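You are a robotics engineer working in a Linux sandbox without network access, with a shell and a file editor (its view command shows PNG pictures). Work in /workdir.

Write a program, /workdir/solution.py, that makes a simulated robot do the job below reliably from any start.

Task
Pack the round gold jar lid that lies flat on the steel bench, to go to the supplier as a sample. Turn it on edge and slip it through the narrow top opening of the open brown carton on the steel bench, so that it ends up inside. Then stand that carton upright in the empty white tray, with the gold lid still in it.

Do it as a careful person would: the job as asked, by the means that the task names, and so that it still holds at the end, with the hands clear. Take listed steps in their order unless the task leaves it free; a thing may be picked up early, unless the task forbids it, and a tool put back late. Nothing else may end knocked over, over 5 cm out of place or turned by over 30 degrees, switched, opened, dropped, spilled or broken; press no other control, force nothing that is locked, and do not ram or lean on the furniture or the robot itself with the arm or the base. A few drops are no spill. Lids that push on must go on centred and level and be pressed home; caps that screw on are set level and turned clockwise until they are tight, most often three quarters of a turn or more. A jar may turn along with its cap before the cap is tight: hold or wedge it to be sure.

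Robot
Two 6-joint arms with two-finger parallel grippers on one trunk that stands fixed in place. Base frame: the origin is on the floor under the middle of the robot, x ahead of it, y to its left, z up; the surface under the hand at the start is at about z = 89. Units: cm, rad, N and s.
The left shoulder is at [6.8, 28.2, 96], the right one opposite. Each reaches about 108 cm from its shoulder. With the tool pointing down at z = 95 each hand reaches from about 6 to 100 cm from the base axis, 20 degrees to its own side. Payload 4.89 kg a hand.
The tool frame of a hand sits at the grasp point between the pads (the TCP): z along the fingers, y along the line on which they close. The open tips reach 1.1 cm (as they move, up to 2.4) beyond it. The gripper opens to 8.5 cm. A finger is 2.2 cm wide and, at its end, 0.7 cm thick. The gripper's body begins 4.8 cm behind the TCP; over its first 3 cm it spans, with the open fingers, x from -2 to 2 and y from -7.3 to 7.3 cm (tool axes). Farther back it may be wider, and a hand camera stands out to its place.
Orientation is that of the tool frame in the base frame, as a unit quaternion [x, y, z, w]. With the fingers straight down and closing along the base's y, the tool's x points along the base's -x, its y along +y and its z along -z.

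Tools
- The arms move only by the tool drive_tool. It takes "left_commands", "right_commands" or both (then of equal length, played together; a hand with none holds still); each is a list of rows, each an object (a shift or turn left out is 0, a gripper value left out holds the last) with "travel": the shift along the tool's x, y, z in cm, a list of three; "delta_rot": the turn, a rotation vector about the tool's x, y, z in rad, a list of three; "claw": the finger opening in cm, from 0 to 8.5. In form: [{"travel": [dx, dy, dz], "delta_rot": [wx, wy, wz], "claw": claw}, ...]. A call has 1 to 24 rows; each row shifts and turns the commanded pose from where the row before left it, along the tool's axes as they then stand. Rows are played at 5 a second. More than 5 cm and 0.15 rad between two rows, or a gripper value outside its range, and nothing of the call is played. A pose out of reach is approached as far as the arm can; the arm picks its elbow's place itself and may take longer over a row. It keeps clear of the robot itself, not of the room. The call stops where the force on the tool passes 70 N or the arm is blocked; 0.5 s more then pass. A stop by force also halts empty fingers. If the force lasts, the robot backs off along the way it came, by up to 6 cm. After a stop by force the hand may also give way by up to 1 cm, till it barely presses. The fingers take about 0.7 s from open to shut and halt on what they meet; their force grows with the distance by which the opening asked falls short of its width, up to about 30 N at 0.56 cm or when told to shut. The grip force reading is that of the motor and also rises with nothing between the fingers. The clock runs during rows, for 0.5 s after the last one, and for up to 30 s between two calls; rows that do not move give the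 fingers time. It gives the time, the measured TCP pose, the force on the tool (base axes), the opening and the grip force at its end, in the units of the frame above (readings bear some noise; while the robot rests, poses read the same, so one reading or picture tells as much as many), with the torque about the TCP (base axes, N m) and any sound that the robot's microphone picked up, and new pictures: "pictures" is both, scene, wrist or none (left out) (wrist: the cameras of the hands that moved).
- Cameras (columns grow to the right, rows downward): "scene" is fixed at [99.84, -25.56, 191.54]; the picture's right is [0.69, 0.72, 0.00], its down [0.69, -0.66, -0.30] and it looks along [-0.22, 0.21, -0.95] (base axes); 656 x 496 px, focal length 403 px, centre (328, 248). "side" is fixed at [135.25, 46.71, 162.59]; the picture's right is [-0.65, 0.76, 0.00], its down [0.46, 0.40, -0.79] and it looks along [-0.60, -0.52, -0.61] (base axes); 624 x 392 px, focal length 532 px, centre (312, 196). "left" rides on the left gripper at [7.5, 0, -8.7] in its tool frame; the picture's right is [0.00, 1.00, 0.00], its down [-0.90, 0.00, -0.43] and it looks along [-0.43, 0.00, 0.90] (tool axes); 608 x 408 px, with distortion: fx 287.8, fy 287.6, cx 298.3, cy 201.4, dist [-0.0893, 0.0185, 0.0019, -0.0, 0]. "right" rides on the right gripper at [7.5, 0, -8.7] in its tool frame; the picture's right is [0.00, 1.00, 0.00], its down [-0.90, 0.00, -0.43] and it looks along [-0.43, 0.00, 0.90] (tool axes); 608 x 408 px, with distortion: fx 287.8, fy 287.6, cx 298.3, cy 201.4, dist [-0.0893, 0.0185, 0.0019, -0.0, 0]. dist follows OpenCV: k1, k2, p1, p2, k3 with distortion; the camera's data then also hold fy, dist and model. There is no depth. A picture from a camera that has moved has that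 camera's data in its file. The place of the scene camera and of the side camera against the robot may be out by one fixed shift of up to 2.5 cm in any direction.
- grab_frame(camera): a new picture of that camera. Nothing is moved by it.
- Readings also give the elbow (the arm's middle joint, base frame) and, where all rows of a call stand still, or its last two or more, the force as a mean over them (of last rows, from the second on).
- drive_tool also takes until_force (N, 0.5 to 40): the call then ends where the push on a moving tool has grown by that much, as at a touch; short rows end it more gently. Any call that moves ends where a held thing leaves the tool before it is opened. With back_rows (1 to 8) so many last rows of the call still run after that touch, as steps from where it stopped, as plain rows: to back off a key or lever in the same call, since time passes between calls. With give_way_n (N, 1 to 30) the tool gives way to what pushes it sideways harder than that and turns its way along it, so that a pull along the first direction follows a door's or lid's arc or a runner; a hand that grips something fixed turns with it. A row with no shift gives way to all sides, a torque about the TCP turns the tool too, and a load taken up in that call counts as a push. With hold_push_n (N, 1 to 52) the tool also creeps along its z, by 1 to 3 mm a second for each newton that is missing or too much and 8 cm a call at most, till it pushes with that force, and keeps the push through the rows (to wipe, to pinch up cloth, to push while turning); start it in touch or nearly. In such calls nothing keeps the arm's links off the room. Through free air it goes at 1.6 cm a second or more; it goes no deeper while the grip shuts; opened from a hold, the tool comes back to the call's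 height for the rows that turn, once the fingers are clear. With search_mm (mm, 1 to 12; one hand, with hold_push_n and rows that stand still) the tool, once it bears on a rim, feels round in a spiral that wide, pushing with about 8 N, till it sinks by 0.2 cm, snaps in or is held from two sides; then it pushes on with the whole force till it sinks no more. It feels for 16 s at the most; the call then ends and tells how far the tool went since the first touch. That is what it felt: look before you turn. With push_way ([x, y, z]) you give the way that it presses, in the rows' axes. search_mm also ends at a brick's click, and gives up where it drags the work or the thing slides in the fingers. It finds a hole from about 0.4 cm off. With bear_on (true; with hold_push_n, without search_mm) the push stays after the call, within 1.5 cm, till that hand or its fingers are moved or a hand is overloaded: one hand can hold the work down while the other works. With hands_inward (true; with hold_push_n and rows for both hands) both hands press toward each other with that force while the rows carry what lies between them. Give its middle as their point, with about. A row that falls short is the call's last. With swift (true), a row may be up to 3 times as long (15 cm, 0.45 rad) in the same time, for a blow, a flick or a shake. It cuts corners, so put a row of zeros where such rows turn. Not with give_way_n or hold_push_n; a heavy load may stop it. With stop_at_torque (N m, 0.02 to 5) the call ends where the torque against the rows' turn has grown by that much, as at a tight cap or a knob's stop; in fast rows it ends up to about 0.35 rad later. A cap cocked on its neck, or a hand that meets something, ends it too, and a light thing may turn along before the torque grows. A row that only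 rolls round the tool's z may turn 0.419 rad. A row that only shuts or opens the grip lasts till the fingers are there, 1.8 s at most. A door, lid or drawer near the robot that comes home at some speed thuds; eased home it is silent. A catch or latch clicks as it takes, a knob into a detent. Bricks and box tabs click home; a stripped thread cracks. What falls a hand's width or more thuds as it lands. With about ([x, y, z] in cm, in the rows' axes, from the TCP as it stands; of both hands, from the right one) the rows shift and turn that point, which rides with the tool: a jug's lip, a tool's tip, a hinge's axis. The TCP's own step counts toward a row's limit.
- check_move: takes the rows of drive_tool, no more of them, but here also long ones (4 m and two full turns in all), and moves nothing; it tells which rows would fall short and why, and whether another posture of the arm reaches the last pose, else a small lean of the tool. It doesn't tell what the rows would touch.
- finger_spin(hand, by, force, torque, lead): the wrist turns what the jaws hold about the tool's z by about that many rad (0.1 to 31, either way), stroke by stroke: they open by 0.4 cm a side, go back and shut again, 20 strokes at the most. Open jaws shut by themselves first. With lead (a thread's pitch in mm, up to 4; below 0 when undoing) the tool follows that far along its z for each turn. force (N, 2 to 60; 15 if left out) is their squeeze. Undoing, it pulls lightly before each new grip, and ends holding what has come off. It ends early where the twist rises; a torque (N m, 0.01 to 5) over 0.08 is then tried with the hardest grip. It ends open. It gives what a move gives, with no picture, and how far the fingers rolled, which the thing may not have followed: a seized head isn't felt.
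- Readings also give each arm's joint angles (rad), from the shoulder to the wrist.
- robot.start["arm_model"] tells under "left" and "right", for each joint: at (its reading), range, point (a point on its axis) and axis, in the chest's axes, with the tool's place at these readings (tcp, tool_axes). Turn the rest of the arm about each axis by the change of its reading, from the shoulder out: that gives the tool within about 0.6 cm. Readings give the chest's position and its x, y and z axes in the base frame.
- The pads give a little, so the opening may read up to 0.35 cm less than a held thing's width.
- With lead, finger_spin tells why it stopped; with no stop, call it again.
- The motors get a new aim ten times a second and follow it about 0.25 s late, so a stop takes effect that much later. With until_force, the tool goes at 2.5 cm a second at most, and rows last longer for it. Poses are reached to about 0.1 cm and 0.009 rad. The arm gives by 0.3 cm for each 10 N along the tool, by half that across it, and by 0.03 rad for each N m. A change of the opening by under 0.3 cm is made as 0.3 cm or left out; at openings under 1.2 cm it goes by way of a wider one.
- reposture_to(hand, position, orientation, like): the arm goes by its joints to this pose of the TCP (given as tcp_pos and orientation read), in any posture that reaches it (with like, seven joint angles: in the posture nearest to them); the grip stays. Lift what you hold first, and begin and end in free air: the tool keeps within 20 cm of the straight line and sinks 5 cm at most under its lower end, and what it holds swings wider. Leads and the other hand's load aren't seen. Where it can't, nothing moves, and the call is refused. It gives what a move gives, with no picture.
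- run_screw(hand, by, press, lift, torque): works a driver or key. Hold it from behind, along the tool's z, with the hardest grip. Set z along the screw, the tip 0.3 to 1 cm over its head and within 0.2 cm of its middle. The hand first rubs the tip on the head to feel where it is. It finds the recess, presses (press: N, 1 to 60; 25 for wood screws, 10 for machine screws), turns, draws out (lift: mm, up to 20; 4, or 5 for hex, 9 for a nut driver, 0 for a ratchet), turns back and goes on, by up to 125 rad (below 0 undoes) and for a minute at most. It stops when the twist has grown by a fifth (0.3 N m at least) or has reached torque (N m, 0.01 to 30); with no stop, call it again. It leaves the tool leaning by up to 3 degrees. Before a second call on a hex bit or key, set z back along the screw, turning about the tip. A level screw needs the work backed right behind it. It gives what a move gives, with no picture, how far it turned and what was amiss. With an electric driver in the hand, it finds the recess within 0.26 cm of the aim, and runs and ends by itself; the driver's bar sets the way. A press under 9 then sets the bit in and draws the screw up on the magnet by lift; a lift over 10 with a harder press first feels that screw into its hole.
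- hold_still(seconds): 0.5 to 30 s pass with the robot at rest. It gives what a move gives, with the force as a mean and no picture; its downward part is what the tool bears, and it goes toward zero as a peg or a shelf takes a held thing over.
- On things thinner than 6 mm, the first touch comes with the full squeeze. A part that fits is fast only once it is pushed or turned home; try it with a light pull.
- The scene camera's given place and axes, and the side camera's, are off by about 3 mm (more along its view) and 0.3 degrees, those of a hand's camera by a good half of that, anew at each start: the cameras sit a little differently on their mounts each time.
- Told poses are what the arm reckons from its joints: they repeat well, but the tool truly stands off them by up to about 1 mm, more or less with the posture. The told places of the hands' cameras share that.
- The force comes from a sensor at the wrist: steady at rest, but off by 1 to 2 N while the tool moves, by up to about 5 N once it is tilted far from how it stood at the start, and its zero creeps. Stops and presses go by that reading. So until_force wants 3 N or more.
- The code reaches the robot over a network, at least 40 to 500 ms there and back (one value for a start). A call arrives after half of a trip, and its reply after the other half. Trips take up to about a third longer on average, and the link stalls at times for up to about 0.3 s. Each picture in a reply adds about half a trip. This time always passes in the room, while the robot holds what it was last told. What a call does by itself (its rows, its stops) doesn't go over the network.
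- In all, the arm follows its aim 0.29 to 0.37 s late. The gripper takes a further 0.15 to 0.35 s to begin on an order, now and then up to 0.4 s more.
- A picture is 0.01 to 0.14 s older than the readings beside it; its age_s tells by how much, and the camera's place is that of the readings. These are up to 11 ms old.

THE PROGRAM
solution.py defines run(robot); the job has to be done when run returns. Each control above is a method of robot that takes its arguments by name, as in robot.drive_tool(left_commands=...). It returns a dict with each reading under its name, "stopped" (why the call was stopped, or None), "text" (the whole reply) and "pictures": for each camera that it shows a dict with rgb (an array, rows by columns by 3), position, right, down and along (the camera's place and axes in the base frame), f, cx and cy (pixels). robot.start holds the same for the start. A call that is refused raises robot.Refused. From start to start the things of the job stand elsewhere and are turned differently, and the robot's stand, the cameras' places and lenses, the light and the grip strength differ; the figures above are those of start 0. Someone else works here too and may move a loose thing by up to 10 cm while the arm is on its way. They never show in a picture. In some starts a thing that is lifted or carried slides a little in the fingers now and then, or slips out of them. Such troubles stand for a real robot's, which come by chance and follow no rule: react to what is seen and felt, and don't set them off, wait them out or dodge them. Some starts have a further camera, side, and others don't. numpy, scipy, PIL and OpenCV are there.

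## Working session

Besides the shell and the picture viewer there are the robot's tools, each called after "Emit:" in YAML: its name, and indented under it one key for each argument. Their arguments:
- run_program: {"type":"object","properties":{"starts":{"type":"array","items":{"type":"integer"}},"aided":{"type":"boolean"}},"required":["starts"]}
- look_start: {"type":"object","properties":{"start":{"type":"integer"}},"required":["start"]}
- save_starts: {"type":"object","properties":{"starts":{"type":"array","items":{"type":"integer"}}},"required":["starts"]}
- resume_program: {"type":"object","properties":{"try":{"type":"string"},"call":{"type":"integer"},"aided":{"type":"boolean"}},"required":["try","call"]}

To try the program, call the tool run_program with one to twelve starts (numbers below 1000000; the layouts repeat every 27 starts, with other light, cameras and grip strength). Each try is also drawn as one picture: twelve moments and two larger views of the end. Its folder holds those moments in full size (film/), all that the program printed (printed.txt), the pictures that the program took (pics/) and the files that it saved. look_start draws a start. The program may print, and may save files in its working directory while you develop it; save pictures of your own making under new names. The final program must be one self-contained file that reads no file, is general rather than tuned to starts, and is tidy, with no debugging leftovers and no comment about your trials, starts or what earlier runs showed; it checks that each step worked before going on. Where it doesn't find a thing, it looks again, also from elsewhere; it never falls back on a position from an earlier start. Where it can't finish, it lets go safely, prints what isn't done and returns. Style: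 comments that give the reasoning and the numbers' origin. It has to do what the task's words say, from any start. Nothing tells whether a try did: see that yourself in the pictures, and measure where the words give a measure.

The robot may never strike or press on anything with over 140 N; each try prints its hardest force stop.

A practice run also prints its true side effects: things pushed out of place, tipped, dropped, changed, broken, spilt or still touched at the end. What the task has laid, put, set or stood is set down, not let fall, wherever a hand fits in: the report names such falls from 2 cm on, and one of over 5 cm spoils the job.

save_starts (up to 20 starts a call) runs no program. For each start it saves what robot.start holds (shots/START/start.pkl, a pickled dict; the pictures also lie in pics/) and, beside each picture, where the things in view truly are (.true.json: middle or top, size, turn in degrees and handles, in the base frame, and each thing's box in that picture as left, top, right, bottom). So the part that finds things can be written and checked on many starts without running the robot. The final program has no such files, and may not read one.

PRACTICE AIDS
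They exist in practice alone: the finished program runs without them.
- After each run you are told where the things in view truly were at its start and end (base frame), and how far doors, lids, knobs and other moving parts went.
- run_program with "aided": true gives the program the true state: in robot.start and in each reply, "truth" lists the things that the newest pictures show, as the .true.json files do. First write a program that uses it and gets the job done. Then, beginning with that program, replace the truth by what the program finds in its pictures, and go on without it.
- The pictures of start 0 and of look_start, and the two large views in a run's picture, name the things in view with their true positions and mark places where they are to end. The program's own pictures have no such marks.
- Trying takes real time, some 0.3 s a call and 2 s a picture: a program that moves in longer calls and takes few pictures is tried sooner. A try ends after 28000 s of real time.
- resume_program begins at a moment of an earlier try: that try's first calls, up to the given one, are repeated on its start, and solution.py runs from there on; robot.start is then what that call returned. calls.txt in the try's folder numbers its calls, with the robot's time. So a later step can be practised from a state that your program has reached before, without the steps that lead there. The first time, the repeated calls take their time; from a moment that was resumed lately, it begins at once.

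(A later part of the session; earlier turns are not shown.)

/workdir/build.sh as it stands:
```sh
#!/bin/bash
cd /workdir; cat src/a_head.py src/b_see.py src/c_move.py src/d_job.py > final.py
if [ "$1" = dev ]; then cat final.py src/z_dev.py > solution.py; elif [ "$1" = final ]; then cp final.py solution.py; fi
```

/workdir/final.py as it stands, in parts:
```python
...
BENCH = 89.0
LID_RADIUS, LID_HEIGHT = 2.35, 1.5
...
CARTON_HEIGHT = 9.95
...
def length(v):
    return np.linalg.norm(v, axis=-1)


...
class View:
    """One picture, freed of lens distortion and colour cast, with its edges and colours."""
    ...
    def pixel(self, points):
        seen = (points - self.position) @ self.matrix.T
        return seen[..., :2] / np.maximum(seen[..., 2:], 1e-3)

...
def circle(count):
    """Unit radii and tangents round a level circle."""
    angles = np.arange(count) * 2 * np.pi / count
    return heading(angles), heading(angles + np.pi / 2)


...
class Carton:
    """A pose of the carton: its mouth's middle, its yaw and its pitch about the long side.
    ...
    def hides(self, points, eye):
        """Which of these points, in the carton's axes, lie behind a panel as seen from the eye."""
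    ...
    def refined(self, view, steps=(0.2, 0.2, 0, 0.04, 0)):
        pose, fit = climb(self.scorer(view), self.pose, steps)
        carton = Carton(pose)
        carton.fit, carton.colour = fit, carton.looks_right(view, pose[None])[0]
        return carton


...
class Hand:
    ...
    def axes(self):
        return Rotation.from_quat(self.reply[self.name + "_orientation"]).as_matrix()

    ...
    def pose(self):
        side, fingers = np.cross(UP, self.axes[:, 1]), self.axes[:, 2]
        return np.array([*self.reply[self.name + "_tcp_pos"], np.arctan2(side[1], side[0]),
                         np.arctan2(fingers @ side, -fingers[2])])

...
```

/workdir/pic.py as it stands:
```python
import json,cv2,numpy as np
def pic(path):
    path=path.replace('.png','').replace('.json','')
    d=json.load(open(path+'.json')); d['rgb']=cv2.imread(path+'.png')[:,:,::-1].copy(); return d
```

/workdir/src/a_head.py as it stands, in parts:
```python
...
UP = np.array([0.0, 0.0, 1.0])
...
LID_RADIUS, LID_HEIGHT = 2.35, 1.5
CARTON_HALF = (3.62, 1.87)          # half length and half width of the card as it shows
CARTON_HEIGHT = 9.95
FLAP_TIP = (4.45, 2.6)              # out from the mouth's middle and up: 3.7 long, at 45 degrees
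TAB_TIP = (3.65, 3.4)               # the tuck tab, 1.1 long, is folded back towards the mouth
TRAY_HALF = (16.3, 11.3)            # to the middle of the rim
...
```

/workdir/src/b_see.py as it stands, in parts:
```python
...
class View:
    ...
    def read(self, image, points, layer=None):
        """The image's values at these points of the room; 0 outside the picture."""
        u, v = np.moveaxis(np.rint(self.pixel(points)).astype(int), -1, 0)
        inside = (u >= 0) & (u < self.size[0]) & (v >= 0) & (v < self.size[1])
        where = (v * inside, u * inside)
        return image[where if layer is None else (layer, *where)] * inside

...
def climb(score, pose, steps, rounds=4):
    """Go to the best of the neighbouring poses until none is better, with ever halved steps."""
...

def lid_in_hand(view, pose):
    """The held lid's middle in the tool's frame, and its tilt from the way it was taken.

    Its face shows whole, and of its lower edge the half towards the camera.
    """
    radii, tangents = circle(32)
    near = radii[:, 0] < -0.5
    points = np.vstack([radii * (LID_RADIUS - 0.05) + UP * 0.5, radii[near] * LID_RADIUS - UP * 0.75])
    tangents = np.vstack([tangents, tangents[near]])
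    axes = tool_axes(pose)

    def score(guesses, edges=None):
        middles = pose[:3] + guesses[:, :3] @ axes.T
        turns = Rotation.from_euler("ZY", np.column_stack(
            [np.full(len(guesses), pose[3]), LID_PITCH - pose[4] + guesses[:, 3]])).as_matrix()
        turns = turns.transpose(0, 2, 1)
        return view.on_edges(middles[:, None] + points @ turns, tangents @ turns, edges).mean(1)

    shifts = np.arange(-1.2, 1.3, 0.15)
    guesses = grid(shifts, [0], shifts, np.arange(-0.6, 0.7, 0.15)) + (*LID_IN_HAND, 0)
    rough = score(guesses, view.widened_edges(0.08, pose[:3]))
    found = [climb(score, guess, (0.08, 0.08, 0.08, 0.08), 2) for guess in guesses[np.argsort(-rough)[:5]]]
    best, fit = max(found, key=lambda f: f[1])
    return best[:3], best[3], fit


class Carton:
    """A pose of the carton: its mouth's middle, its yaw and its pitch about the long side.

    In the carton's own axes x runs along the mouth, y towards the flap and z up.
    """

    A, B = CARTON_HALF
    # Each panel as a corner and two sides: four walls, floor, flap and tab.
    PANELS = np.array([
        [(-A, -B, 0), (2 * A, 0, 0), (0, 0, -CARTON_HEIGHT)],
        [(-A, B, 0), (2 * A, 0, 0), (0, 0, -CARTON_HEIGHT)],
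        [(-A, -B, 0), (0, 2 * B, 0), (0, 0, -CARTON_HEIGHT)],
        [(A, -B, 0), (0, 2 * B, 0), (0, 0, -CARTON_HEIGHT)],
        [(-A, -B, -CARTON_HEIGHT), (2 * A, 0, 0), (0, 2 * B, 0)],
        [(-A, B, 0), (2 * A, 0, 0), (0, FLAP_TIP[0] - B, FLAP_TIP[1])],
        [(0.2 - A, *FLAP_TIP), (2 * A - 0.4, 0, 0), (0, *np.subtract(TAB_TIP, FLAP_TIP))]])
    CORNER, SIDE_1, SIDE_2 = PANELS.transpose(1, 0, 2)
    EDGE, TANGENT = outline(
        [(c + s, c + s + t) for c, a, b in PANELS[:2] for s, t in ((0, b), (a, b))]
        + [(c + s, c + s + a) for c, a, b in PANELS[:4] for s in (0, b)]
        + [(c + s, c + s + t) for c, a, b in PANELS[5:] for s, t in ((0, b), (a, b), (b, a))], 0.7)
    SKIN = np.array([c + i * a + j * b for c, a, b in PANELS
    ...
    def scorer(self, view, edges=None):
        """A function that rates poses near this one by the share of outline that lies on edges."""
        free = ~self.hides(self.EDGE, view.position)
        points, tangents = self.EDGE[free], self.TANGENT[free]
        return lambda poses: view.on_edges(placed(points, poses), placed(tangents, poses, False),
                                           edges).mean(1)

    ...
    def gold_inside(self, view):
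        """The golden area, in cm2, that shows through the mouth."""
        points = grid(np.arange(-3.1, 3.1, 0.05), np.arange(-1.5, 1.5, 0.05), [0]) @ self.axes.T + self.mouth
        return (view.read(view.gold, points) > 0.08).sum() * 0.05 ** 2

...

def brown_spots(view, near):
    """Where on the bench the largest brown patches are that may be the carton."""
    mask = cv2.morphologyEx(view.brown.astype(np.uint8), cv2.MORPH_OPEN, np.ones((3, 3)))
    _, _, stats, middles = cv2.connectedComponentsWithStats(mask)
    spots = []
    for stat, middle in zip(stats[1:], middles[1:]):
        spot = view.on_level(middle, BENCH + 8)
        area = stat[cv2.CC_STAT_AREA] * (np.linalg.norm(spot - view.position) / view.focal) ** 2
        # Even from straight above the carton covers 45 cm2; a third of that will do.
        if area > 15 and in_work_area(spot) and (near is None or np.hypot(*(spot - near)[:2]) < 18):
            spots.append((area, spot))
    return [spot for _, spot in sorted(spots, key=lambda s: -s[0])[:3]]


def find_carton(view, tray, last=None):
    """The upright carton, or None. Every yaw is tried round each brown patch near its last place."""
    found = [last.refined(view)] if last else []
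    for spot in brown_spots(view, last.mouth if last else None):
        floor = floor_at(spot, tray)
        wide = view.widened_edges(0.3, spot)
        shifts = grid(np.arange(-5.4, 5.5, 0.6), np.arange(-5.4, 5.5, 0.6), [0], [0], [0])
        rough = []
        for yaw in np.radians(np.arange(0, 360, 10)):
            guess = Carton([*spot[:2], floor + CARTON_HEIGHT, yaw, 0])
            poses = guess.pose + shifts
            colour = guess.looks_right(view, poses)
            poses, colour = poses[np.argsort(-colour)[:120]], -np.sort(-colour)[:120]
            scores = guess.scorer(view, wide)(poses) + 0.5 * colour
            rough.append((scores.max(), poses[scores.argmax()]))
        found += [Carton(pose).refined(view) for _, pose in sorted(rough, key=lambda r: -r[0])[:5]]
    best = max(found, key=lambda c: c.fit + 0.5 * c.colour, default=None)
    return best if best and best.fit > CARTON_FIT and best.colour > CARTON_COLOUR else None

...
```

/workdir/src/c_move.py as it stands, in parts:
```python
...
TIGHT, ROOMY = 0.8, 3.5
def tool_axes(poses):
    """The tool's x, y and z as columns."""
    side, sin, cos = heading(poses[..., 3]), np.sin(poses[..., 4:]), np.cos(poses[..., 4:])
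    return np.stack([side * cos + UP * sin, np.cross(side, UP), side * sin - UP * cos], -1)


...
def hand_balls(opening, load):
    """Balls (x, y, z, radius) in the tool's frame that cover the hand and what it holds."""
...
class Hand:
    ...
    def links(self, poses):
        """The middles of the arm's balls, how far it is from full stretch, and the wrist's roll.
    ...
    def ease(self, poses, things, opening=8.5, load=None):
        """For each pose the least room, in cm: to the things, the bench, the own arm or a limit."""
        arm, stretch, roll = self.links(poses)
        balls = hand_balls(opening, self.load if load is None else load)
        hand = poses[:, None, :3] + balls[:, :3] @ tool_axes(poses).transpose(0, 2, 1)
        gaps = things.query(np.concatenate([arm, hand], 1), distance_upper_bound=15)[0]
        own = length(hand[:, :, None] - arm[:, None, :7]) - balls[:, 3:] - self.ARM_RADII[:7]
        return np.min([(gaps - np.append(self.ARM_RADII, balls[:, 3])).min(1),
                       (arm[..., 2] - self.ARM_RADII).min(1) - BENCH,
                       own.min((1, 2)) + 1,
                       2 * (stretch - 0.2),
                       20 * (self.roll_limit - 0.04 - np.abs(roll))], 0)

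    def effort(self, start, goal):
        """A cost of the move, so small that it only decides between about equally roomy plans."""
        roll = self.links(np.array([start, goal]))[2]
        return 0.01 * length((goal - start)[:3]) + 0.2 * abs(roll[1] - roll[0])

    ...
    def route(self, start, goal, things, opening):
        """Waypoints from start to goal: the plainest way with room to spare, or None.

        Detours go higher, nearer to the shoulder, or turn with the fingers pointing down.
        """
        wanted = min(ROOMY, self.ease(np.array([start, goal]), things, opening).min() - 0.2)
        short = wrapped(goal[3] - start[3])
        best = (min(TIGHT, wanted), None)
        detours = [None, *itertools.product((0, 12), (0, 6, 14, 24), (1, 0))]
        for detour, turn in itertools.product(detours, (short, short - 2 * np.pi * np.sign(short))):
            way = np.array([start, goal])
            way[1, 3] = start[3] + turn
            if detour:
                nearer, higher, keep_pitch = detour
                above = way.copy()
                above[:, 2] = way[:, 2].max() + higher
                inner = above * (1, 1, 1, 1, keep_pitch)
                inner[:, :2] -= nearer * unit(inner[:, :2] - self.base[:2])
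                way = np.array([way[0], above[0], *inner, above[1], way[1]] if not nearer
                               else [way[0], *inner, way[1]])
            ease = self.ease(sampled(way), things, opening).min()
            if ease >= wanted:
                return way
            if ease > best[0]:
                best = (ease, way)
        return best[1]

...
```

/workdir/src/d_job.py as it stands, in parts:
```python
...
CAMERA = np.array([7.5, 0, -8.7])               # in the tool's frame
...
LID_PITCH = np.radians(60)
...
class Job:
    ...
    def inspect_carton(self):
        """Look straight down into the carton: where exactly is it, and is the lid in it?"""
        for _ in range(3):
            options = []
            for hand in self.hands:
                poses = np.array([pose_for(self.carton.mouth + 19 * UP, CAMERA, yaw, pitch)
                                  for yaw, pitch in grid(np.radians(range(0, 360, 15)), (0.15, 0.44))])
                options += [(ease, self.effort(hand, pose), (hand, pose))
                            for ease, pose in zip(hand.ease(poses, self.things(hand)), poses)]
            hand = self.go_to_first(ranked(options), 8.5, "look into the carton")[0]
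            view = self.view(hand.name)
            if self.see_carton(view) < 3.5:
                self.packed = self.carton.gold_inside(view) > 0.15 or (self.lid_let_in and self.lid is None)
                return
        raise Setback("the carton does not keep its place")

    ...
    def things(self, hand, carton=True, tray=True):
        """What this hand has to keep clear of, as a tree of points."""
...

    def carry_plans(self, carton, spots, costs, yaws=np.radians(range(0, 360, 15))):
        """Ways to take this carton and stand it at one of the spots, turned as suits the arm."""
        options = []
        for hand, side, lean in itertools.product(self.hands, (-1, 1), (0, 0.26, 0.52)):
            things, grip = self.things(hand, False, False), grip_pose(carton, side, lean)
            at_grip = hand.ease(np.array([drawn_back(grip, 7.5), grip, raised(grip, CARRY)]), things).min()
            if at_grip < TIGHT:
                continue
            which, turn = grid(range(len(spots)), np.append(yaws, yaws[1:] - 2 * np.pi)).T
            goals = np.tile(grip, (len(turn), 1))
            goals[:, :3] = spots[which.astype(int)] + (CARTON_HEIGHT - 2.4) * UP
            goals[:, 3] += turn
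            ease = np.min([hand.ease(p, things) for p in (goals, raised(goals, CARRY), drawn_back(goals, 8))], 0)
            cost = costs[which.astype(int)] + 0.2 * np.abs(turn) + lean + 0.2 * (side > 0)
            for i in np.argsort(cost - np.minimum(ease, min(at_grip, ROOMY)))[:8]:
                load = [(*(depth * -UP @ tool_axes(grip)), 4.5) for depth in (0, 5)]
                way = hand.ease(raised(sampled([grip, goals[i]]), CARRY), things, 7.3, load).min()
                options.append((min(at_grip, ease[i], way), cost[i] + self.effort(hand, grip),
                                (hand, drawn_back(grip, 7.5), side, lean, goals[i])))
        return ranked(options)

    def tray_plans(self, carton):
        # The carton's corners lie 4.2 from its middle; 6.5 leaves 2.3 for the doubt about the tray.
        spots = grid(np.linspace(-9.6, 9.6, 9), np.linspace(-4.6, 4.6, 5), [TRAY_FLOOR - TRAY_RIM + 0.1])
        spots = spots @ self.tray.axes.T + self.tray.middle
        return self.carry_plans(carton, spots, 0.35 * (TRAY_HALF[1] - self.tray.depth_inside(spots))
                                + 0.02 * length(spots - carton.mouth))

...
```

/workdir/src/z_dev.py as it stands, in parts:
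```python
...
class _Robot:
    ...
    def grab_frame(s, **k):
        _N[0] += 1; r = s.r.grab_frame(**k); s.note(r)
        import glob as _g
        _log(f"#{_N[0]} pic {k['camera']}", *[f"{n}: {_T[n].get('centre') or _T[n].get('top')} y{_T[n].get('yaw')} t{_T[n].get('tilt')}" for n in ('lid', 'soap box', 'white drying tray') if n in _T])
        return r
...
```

```bash
cd /workdir && ls runs/008_start112/pics | grep png | tr '\n' ' '; echo; ls runs/008_start115/pics | grep png | tr '\n' ' '; cat > ov.py <<'E'
import sys,glob,re,os
from final import *
from pic import pic
def pics(run):
    """(png path, log line) for each picture in order"""
    files=sorted(f for f in glob.glob(f'{run}/pics/*.png') if not os.path.basename(f).startswith('000'))
    lines=[l for l in open(f'{run}/log.txt') if re.match(r'#\d+ pic',l)]
    return {int(re.match(r'#(\d+)',l)[1]):(f,l) for f,l in zip(files,lines)}
def true(line,name):
    m=re.search(name+r': (\[.*?\]) y(\S+) t(\S+)',line)
    return m and (np.array(eval(m[1])),float(m[2]),m[3])
def image(p):
    rgb=p['rgb']
    if 'dist' in p: rgb=cv2.undistort(rgb,np.array([[p['f'],0,p['cx']],[0,p['fy'],p['cy']],[0,0,1]]),np.array(p['dist'],float))
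    return rgb[:,:,::-1].copy()
def crop(im,v,centre,half,size=500,marks=()):
    c=v.pixel(centre); h=half*v.focal/length(centre-v.position); S=size/2/h
    M=np.array([[S,0,size/2-S*c[0]],[0,S,size/2-S*c[1]]]); o=cv2.warpAffine(im,M,(size,size),flags=cv2.INTER_CUBIC)
    for P,col in marks:
        for q in v.pixel(P): cv2.circle(o,tuple(np.rint(M@[*q,1]).astype(int)),1,col,-1)
    return o
def sheet(ims,cols,out='v/a.png'):
    while len(ims)%cols: ims.append(ims[0]*0)
    cv2.imwrite(out,np.vstack([np.hstack(ims[i:i+cols]) for i in range(0,len(ims),cols)]))
E
cat > t5.py <<'E'
from ov import *
ims=[]
for run,ns in (('runs/008_start112',(8,42,45,47,60,37)),('runs/008_start115',(8,20,22))):
    P=pics(run)
    for n in ns:
        f,l=P[n]; p=pic(f); v=View(p); c,yaw,_=true(l,'soap box')
        C=Carton([*c[:2],c[2]+4.95,np.radians(yaw),0]).refined(v)
        free=~C.hides(C.EDGE,v.position); E=C.EDGE[free]@C.axes.T+C.mouth
        o=crop(image(p),v,C.mouth,8,560,[(E,(0,255,0))]); cv2.putText(o,f'{n} f{C.fit:.2f}',(5,20),0,.7,(0,0,255),2); ims.append(o)
sheet(ims,3)
E
python3 t5.py
```

```text
000_left.png 000_right.png 000_scene.png 000_side.png 003_scene.png 004_left.png 005_right.png 006_side.png 009_right.png 011_scene.png 012_left.png 013_right.png 014_side.png 017_right.png 019_scene.png 020_left.png 021_right.png 022_side.png 025_right.png 029_left.png 031_left.png 042_left.png 045_left.png 052_left.png 056_right.png 059_right.png 063_right.png 065_right.png 068_right.png 070_right.png 075_right.png 
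000_left.png 000_right.png 000_scene.png 000_side.png 003_scene.png 004_left.png 005_right.png 006_side.png 009_right.png 013_left.png 016_left.png 025_left.png 027_left.png 031_left.png 033_left.png 035_left.png 039_left.png 041_left.png 044_left.png 048_scene.png 049_left.png 050_right.png 051_side.png 054_right.png 058_right.png 062_scene.png 063_left.png 064_right.png 065_side.png 068_right.png 072_right.png 076_scene.png 077_left.png 078_right.png 079_side.png 082_right.png 086_right.png 090_scene.png 091_left.png 092_right.png 093_side.png 095_right.png 099_right.png 103_scene.png 104_left.png 105_right.png 106_side.png 108_right.png 112_right.png 
```

View /workdir/v/a.png

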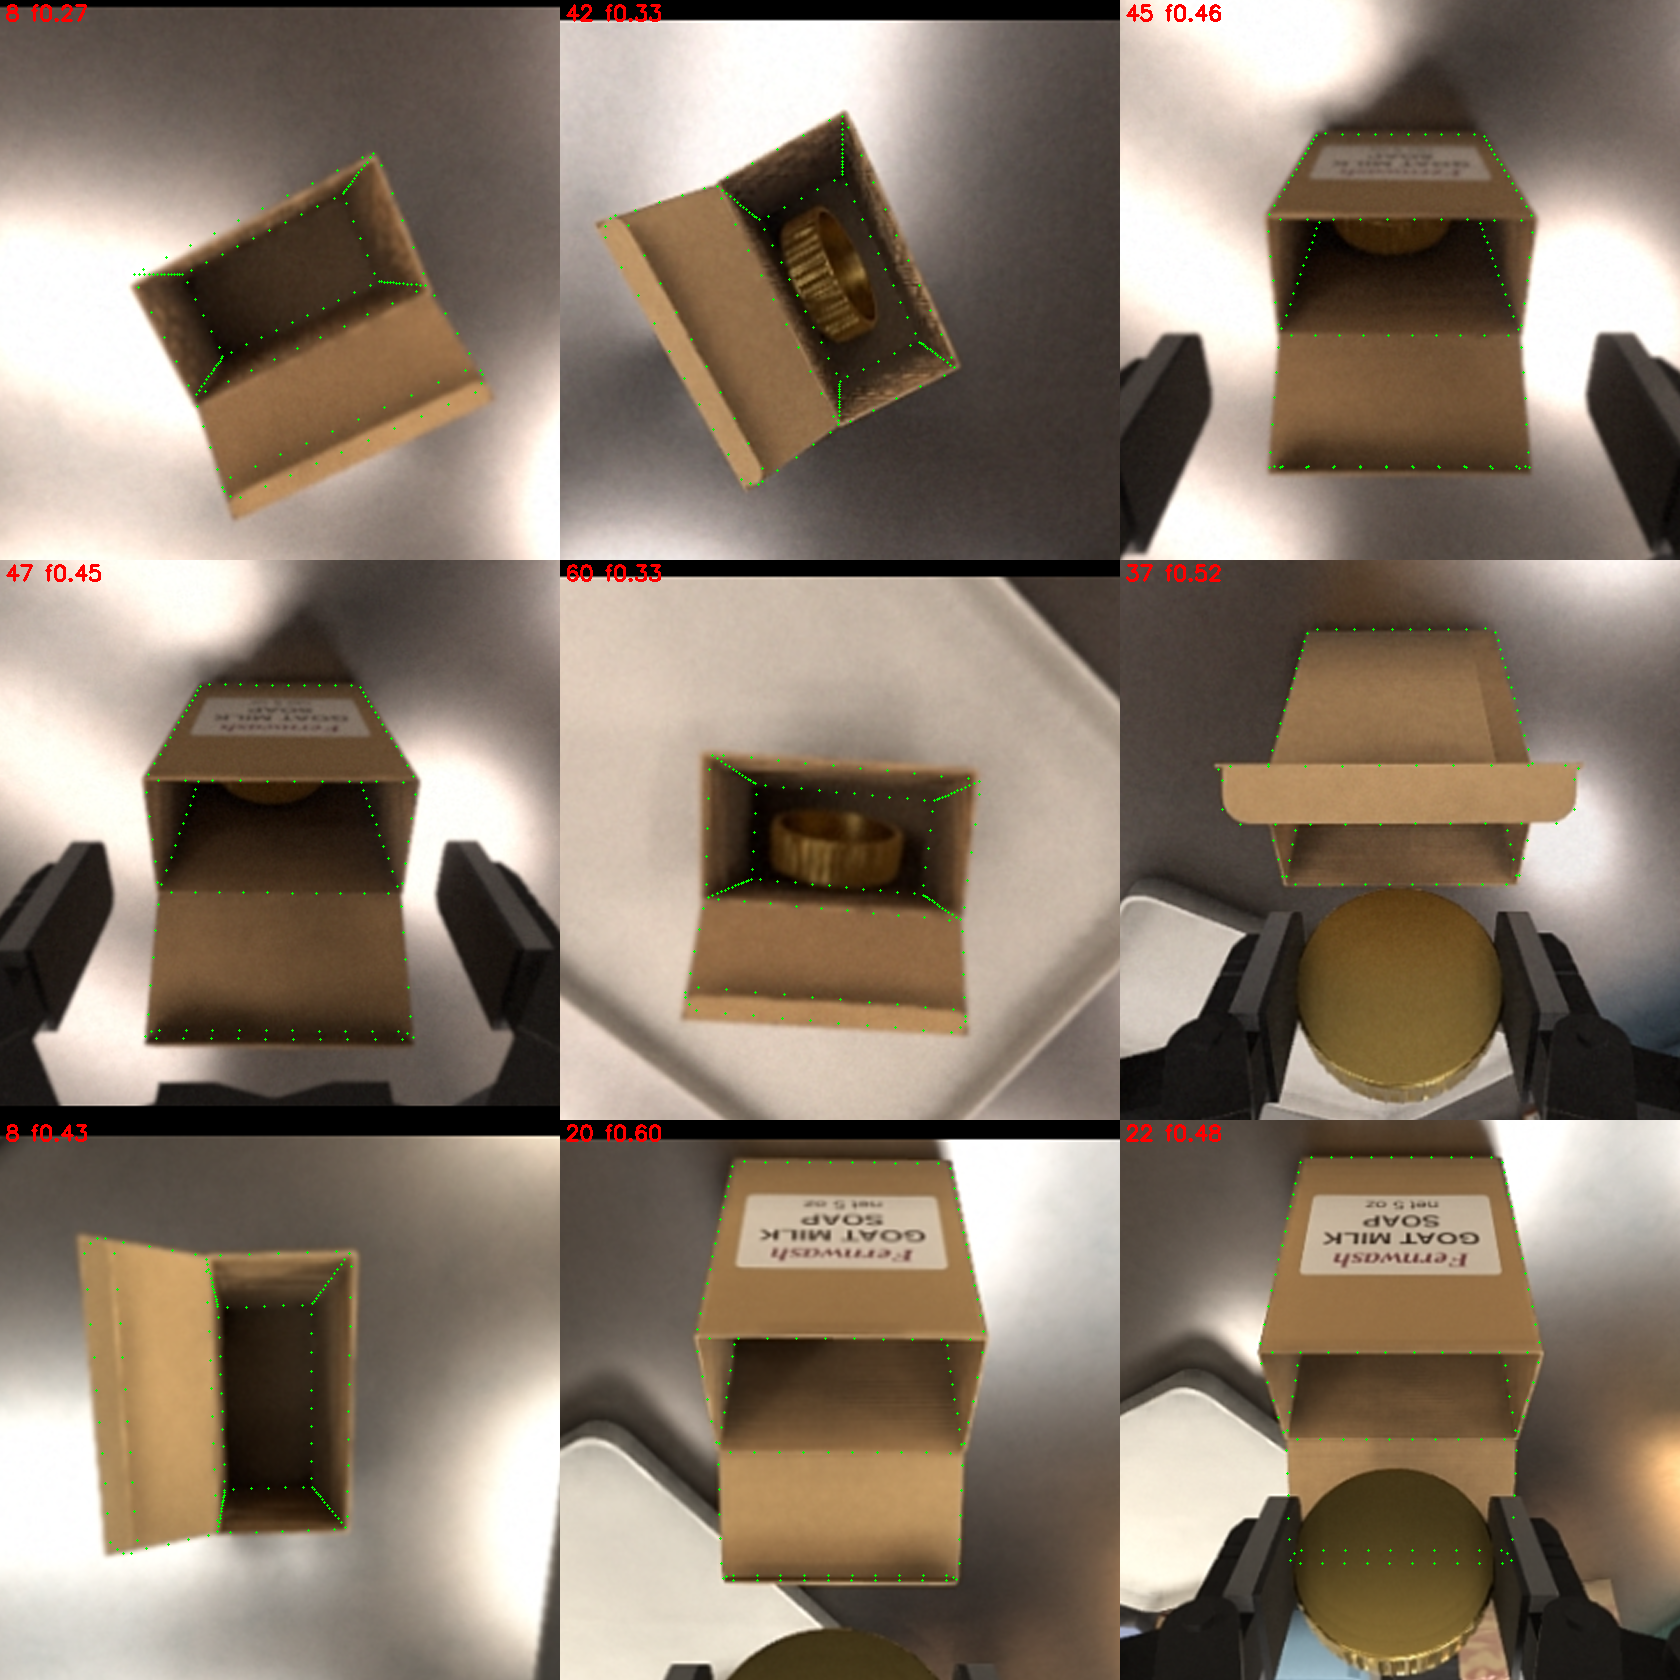

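```bash
cd /workdir && python3 - <<'E'
s=open('src/b_see.py').read()
s=s.replace('''    # Each panel as a corner and two sides: four walls, floor, flap and tab.
''','''    # Each panel as a corner and two sides: four walls, mouth, flap and tab. The mouth counts
    # as hiding what lies behind it, since the inside is too dark to show its edges.
''')
s=s.replace("[(-A, -B, -CARTON_HEIGHT), (2 * A, 0, 0), (0, 2 * B, 0)],","[(-A, -B, 0), (2 * A, 0, 0), (0, 2 * B, 0)],")
s=s.replace('''    best = max(found, key=lambda c: c.fit + 0.5 * c.colour, default=None)
''','''    # Where the hand hides the flap, the carton fits both ways round; then it stands as it stood.
    best = max(found, key=lambda c: c.fit + 0.5 * c.colour + 0.1 * (last and c is found[0] or 0), default=None)
''')
open('src/b_see.py','w').write(s)
E
./build.sh; cat > t6.py <<'E'
from ov import *
src=open('final.py').read()
D=[]
for run in sorted(glob.glob('runs/008*')):
    P=pics(run); lines=open(run+'/log.txt').read().split('\n'); seen=set()
    for n,(f,l) in P.items():
        nxt=' '.join(lines[lines.index(l.rstrip('\n'))+1:][:2])
        if 'find_carton' in nxt and ('left' in f or 'right' in f) and 'cutter' not in nxt:
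            p=pic(f); key=tuple(np.round(np.array(p['position'])/2))
            if key in seen: continue
            seen.add(key); c,yaw,_=true(l,'soap box'); D.append((View(p),c,yaw))
print(len(D))
def ev(x,show=False):
    s=src
    s=re.sub(r'CARTON_HALF = \(.*?\)',f'CARTON_HALF = ({x[0]},{x[1]})',s,1); s=re.sub(r'CARTON_HEIGHT = \S+',f'CARTON_HEIGHT = {x[2]}',s,1)
    s=re.sub(r'FLAP_TIP = \(.*?\)',f'FLAP_TIP = ({x[3]},{x[4]})',s,1); s=re.sub(r'TAB_TIP = \(.*?\)',f'TAB_TIP = ({x[5]},{x[6]})',s,1)
    g={}; exec(s[:s.index('def brown_spots')].replace('def lid_in_hand','def _l'),g); out=[]
    for v,c,yaw in D:
        C=g['Carton']([*c[:2],c[2]-5+x[2],np.radians(yaw),0]); pose,fit=climb(C.scorer(v),C.pose,(.15,.15,0,.02,0),3); out.append((fit,*(pose[:2]-c[:2])))
    out=np.array(out)
    if show: print(np.round(out.T,2))
    return out[:,0].mean()
x=np.array([3.62,1.87,9.95,4.45,2.6,3.65,3.4]); best=ev(x,True)
for st in (0.12,0.06):
  for _ in range(2):
    for i in range(7):
        for d in (st,-st):
            while True:
                y=x.copy(); y[i]+=d; e=ev(y)
                if e>best: x,best=y,e
                else: break
    print(np.round(x,2),best)
ev(x,True)
E
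python3 t6.py
```

```text
17
[[ 0.58  0.54  0.53  0.49  0.47  0.47  0.55  0.51  0.6   0.55  0.54  0.51
   0.6   0.57  0.64  0.48  0.63]
 [-0.26 -0.11 -0.04 -0.23 -0.11 -0.07 -0.11  0.04 -0.19 -0.23  0.04  0.08
   0.    0.04 -0.19 -0.26 -0.19]
 [-0.04  0.    0.    0.    0.15  0.11  0.11  0.11  0.    0.04  0.11  0.11
   0.22 -0.19 -0.3  -0.26 -0.3 ]]
[ 3.62  1.87 10.07  4.57  2.72  3.77  3.4 ] 0.5983582647407756
[ 3.62  1.87 10.07  4.57  2.72  3.77  3.4 ] 0.5983582647407756
[ 3.62  1.81 10.07  4.57  2.72  3.77  3.4 ] 0.6033581670592812
[ 3.62  1.81 10.07  4.57  2.72  3.77  3.4 ] 0.6033581670592812
[[ 0.69  0.53  0.52  0.59  0.56  0.54  0.64  0.62  0.63  0.54  0.62  0.6
   0.68  0.63  0.68  0.49  0.67]
 [-0.19 -0.11 -0.07 -0.11  0.04  0.    0.    0.04 -0.23 -0.23  0.15  0.11
   0.08  0.   -0.3  -0.38 -0.3 ]
 [-0.04 -0.04  0.   -0.04  0.11  0.08  0.15  0.   -0.04  0.08  0.    0.04
   0.19 -0.19 -0.26 -0.26 -0.3 ]]/workdir/t6.py:15: DeprecationWarning: 'count' is passed as positional argument
  s=re.sub(r'CARTON_HALF = \(.*?\)',f'CARTON_HALF = ({x[0]},{x[1]})',s,1); s=re.sub(r'CARTON_HEIGHT = \S+',f'CARTON_HEIGHT = {x[2]}',s,1)
/workdir/t6.py:16: DeprecationWarning: 'count' is passed as positional argument
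  s=re.sub(r'FLAP_TIP = \(.*?\)',f'FLAP_TIP = ({x[3]},{x[4]})',s,1); s=re.sub(r'TAB_TIP = \(.*?\)',f'TAB_TIP = ({x[5]},{x[6]})',s,1)
```

```bash
cd /workdir && sed -i 's/^CARTON_HALF = (3.62, 1.87) /CARTON_HALF = (3.62, 1.83) /; s/^CARTON_HEIGHT = 9.95/CARTON_HEIGHT = 10.0/; s/^FLAP_TIP = (4.45, 2.6)/FLAP_TIP = (4.57, 2.7)/; s/^TAB_TIP = (3.65, 3.4)/TAB_TIP = (3.77, 3.4)/' src/a_head.py && ./build.sh && cat > t7.py <<'E'
from ov import *
ims=[]
for run,ns in (('runs/008_start112',(35,37)),('runs/008_start115',(20,22)),('runs/008_start109',None)):
    P=pics(run); lines=open(run+'/log.txt').read().split('\n')
    for n,(f,l) in P.items():
        k=lines.index(l.rstrip('\n'))
        if 'lid_in_hand' not in lines[k+1] or (ns and n not in ns): continue
        p=pic(f); v=View(p); c=true(l,'lid')[0]
        y=np.array(p['right']); z=0.9024*np.array(p['along'])-0.4308*np.array(p['down']); x=np.cross(y,z); R=np.c_[x,y,z]
        tcp=v.position-R@CAMERA; side=np.cross(UP,y); pose=np.r_[tcp,np.arctan2(side[1],side[0]),np.arctan2(z@side,-z[2])]
        held,tilt,fit=lid_in_hand(v,pose)
        def rings(c,t):
            Q=Rotation.from_euler('ZY',[pose[3],LID_PITCH-pose[4]+t]).as_matrix(); r=circle(40)[0]
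            return np.vstack([r*2.3+UP*.5,r*2.35-UP*.75])@Q.T+c
        o=crop(image(p),v,c,3.6,560,[(rings(c,0),(0,255,0)),(rings(tcp+R@held,tilt),(255,0,255))]); cv2.putText(o,f'{n} {np.round(held,2)} {np.round((c-tcp)@R,2)}',(5,20),0,.5,(0,0,255),2); ims.append(o)
sheet(ims,3)
E
python3 t7.py
```

```text
(no output)
```

View /workdir/v/a.png

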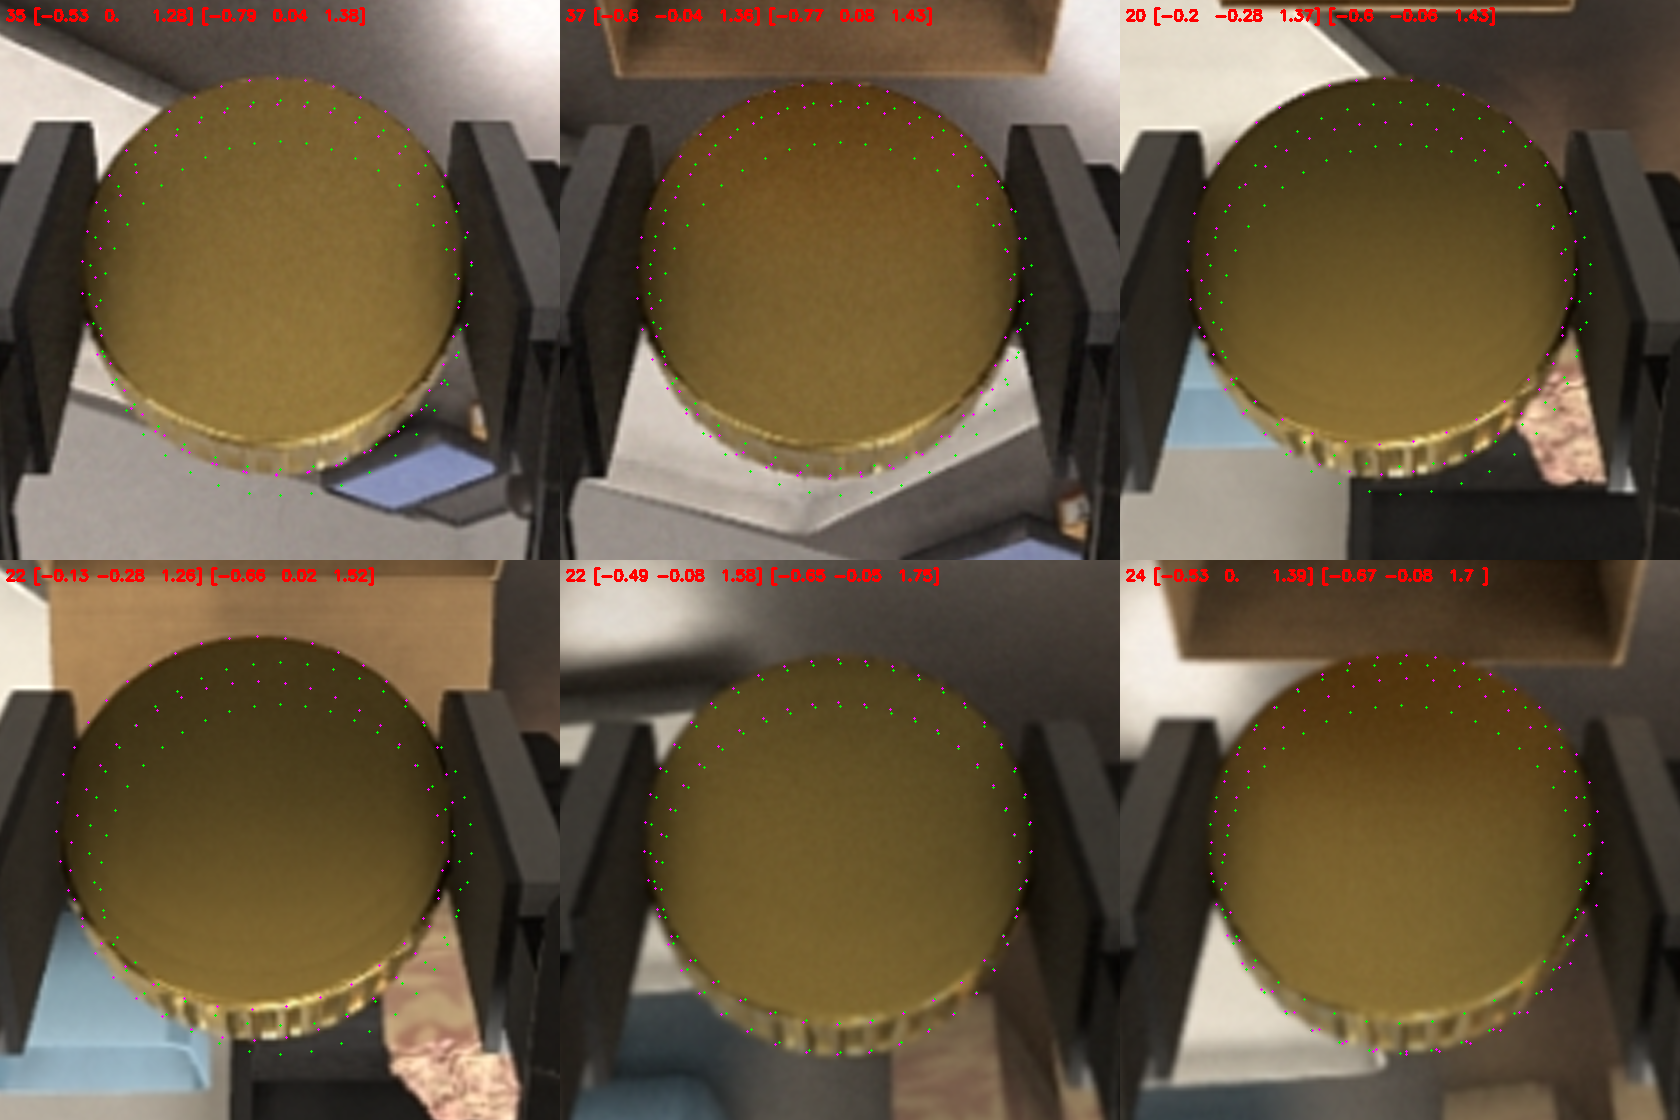

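```bash
cd /workdir && python3 - <<'E'
s=open('src/b_see.py').read()
s=s.replace("radii * (LID_RADIUS - 0.05) + UP * 0.5,","radii * LID_RADIUS + UP * 0.6,")
open('src/b_see.py','w').write(s)
s=open('src/d_job.py').read()
s=s.replace("yaws=np.radians(range(0, 360, 15))","yaws=np.radians(range(0, 360, 20))")
s=s.replace("np.linspace(-9.6, 9.6, 9), np.linspace(-4.6, 4.6, 5)","np.linspace(-9.6, 9.6, 7), np.linspace(-4.6, 4.6, 5)")
s=s.replace("self.packed = self.carton.gold_inside(view) > 0.15 or (self.lid_let_in and self.lid is None)","self.packed = self.carton.gold_inside(view) > 0.15")
open('src/d_job.py','w').write(s)
s=open('src/c_move.py').read()
old=s[s.index("        arm, stretch, roll = self.links(poses)"):s.index("    def effort")]
new='''        arm, stretch, roll = self.links(poses)
        ease = np.min([(arm[..., 2] - self.ARM_RADII).min(1) - BENCH, 2 * (stretch - 0.2),
                       20 * (self.roll_limit - 0.04 - np.abs(roll))], 0)
        open_ = ease > 0
        arm, poses = arm[open_], poses[open_]
        balls = hand_balls(opening, self.load if load is None else load)
        hand = poses[:, None, :3] + balls[:, :3] @ tool_axes(poses).transpose(0, 2, 1)
        gaps = [things.query(middles, distance_upper_bound=radii.max() + ROOMY)[0] - radii
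                for middles, radii in ((arm, self.ARM_RADII), (hand, balls[:, 3]))]
        # The balls overstate the forearm and the hand by about 1 cm between them.
        gaps.append((length(hand[:, :, None] - arm[:, None, :7]) - self.ARM_RADII[:7]).min(2) - balls[:, 3] + 1)
        ease[open_] = np.minimum(ease[open_], np.hstack(gaps).min(1))
        return np.minimum(ease, ROOMY)

'''
s=s.replace(old,new)
s=s.replace("wanted = min(ROOMY, self.ease(np.array([start, goal]), things, opening).min() - 0.2)","wanted = self.ease(np.array([start, goal]), things, opening).min() - 0.2")
open('src/c_move.py','w').write(s)
E
./build.sh dev; python3 t_plan.py | tail -27 | awk '{print $1,$(NF-1),$NF}' | tr '\n' ';'
```

```text
0 0.2 0.1;1 0.2 0.4;2 0.2 0.5;3 0.2 0.4;4 0.3 0.4;5 0.4 0.5;6 0.4 0.2;7 0.4 0.5;8 0.4 1.1;9 0.3 0.3;10 0.3 0.3;11 0.4 0.3;12 0.3 0.6;13 0.2 0.4;14 0.2 1.0;15 0.3 0.5;16 0.4 0.4;17 0.3 0.5;18 0.3 0.5;19 0.3 1.0;20 0.3 0.6;21 0.2 0.5;22 0.4 0.8;23 0.3 0.6;24 0.3 0.5;25 0.2 0.2;26 0.1 0.3;
```

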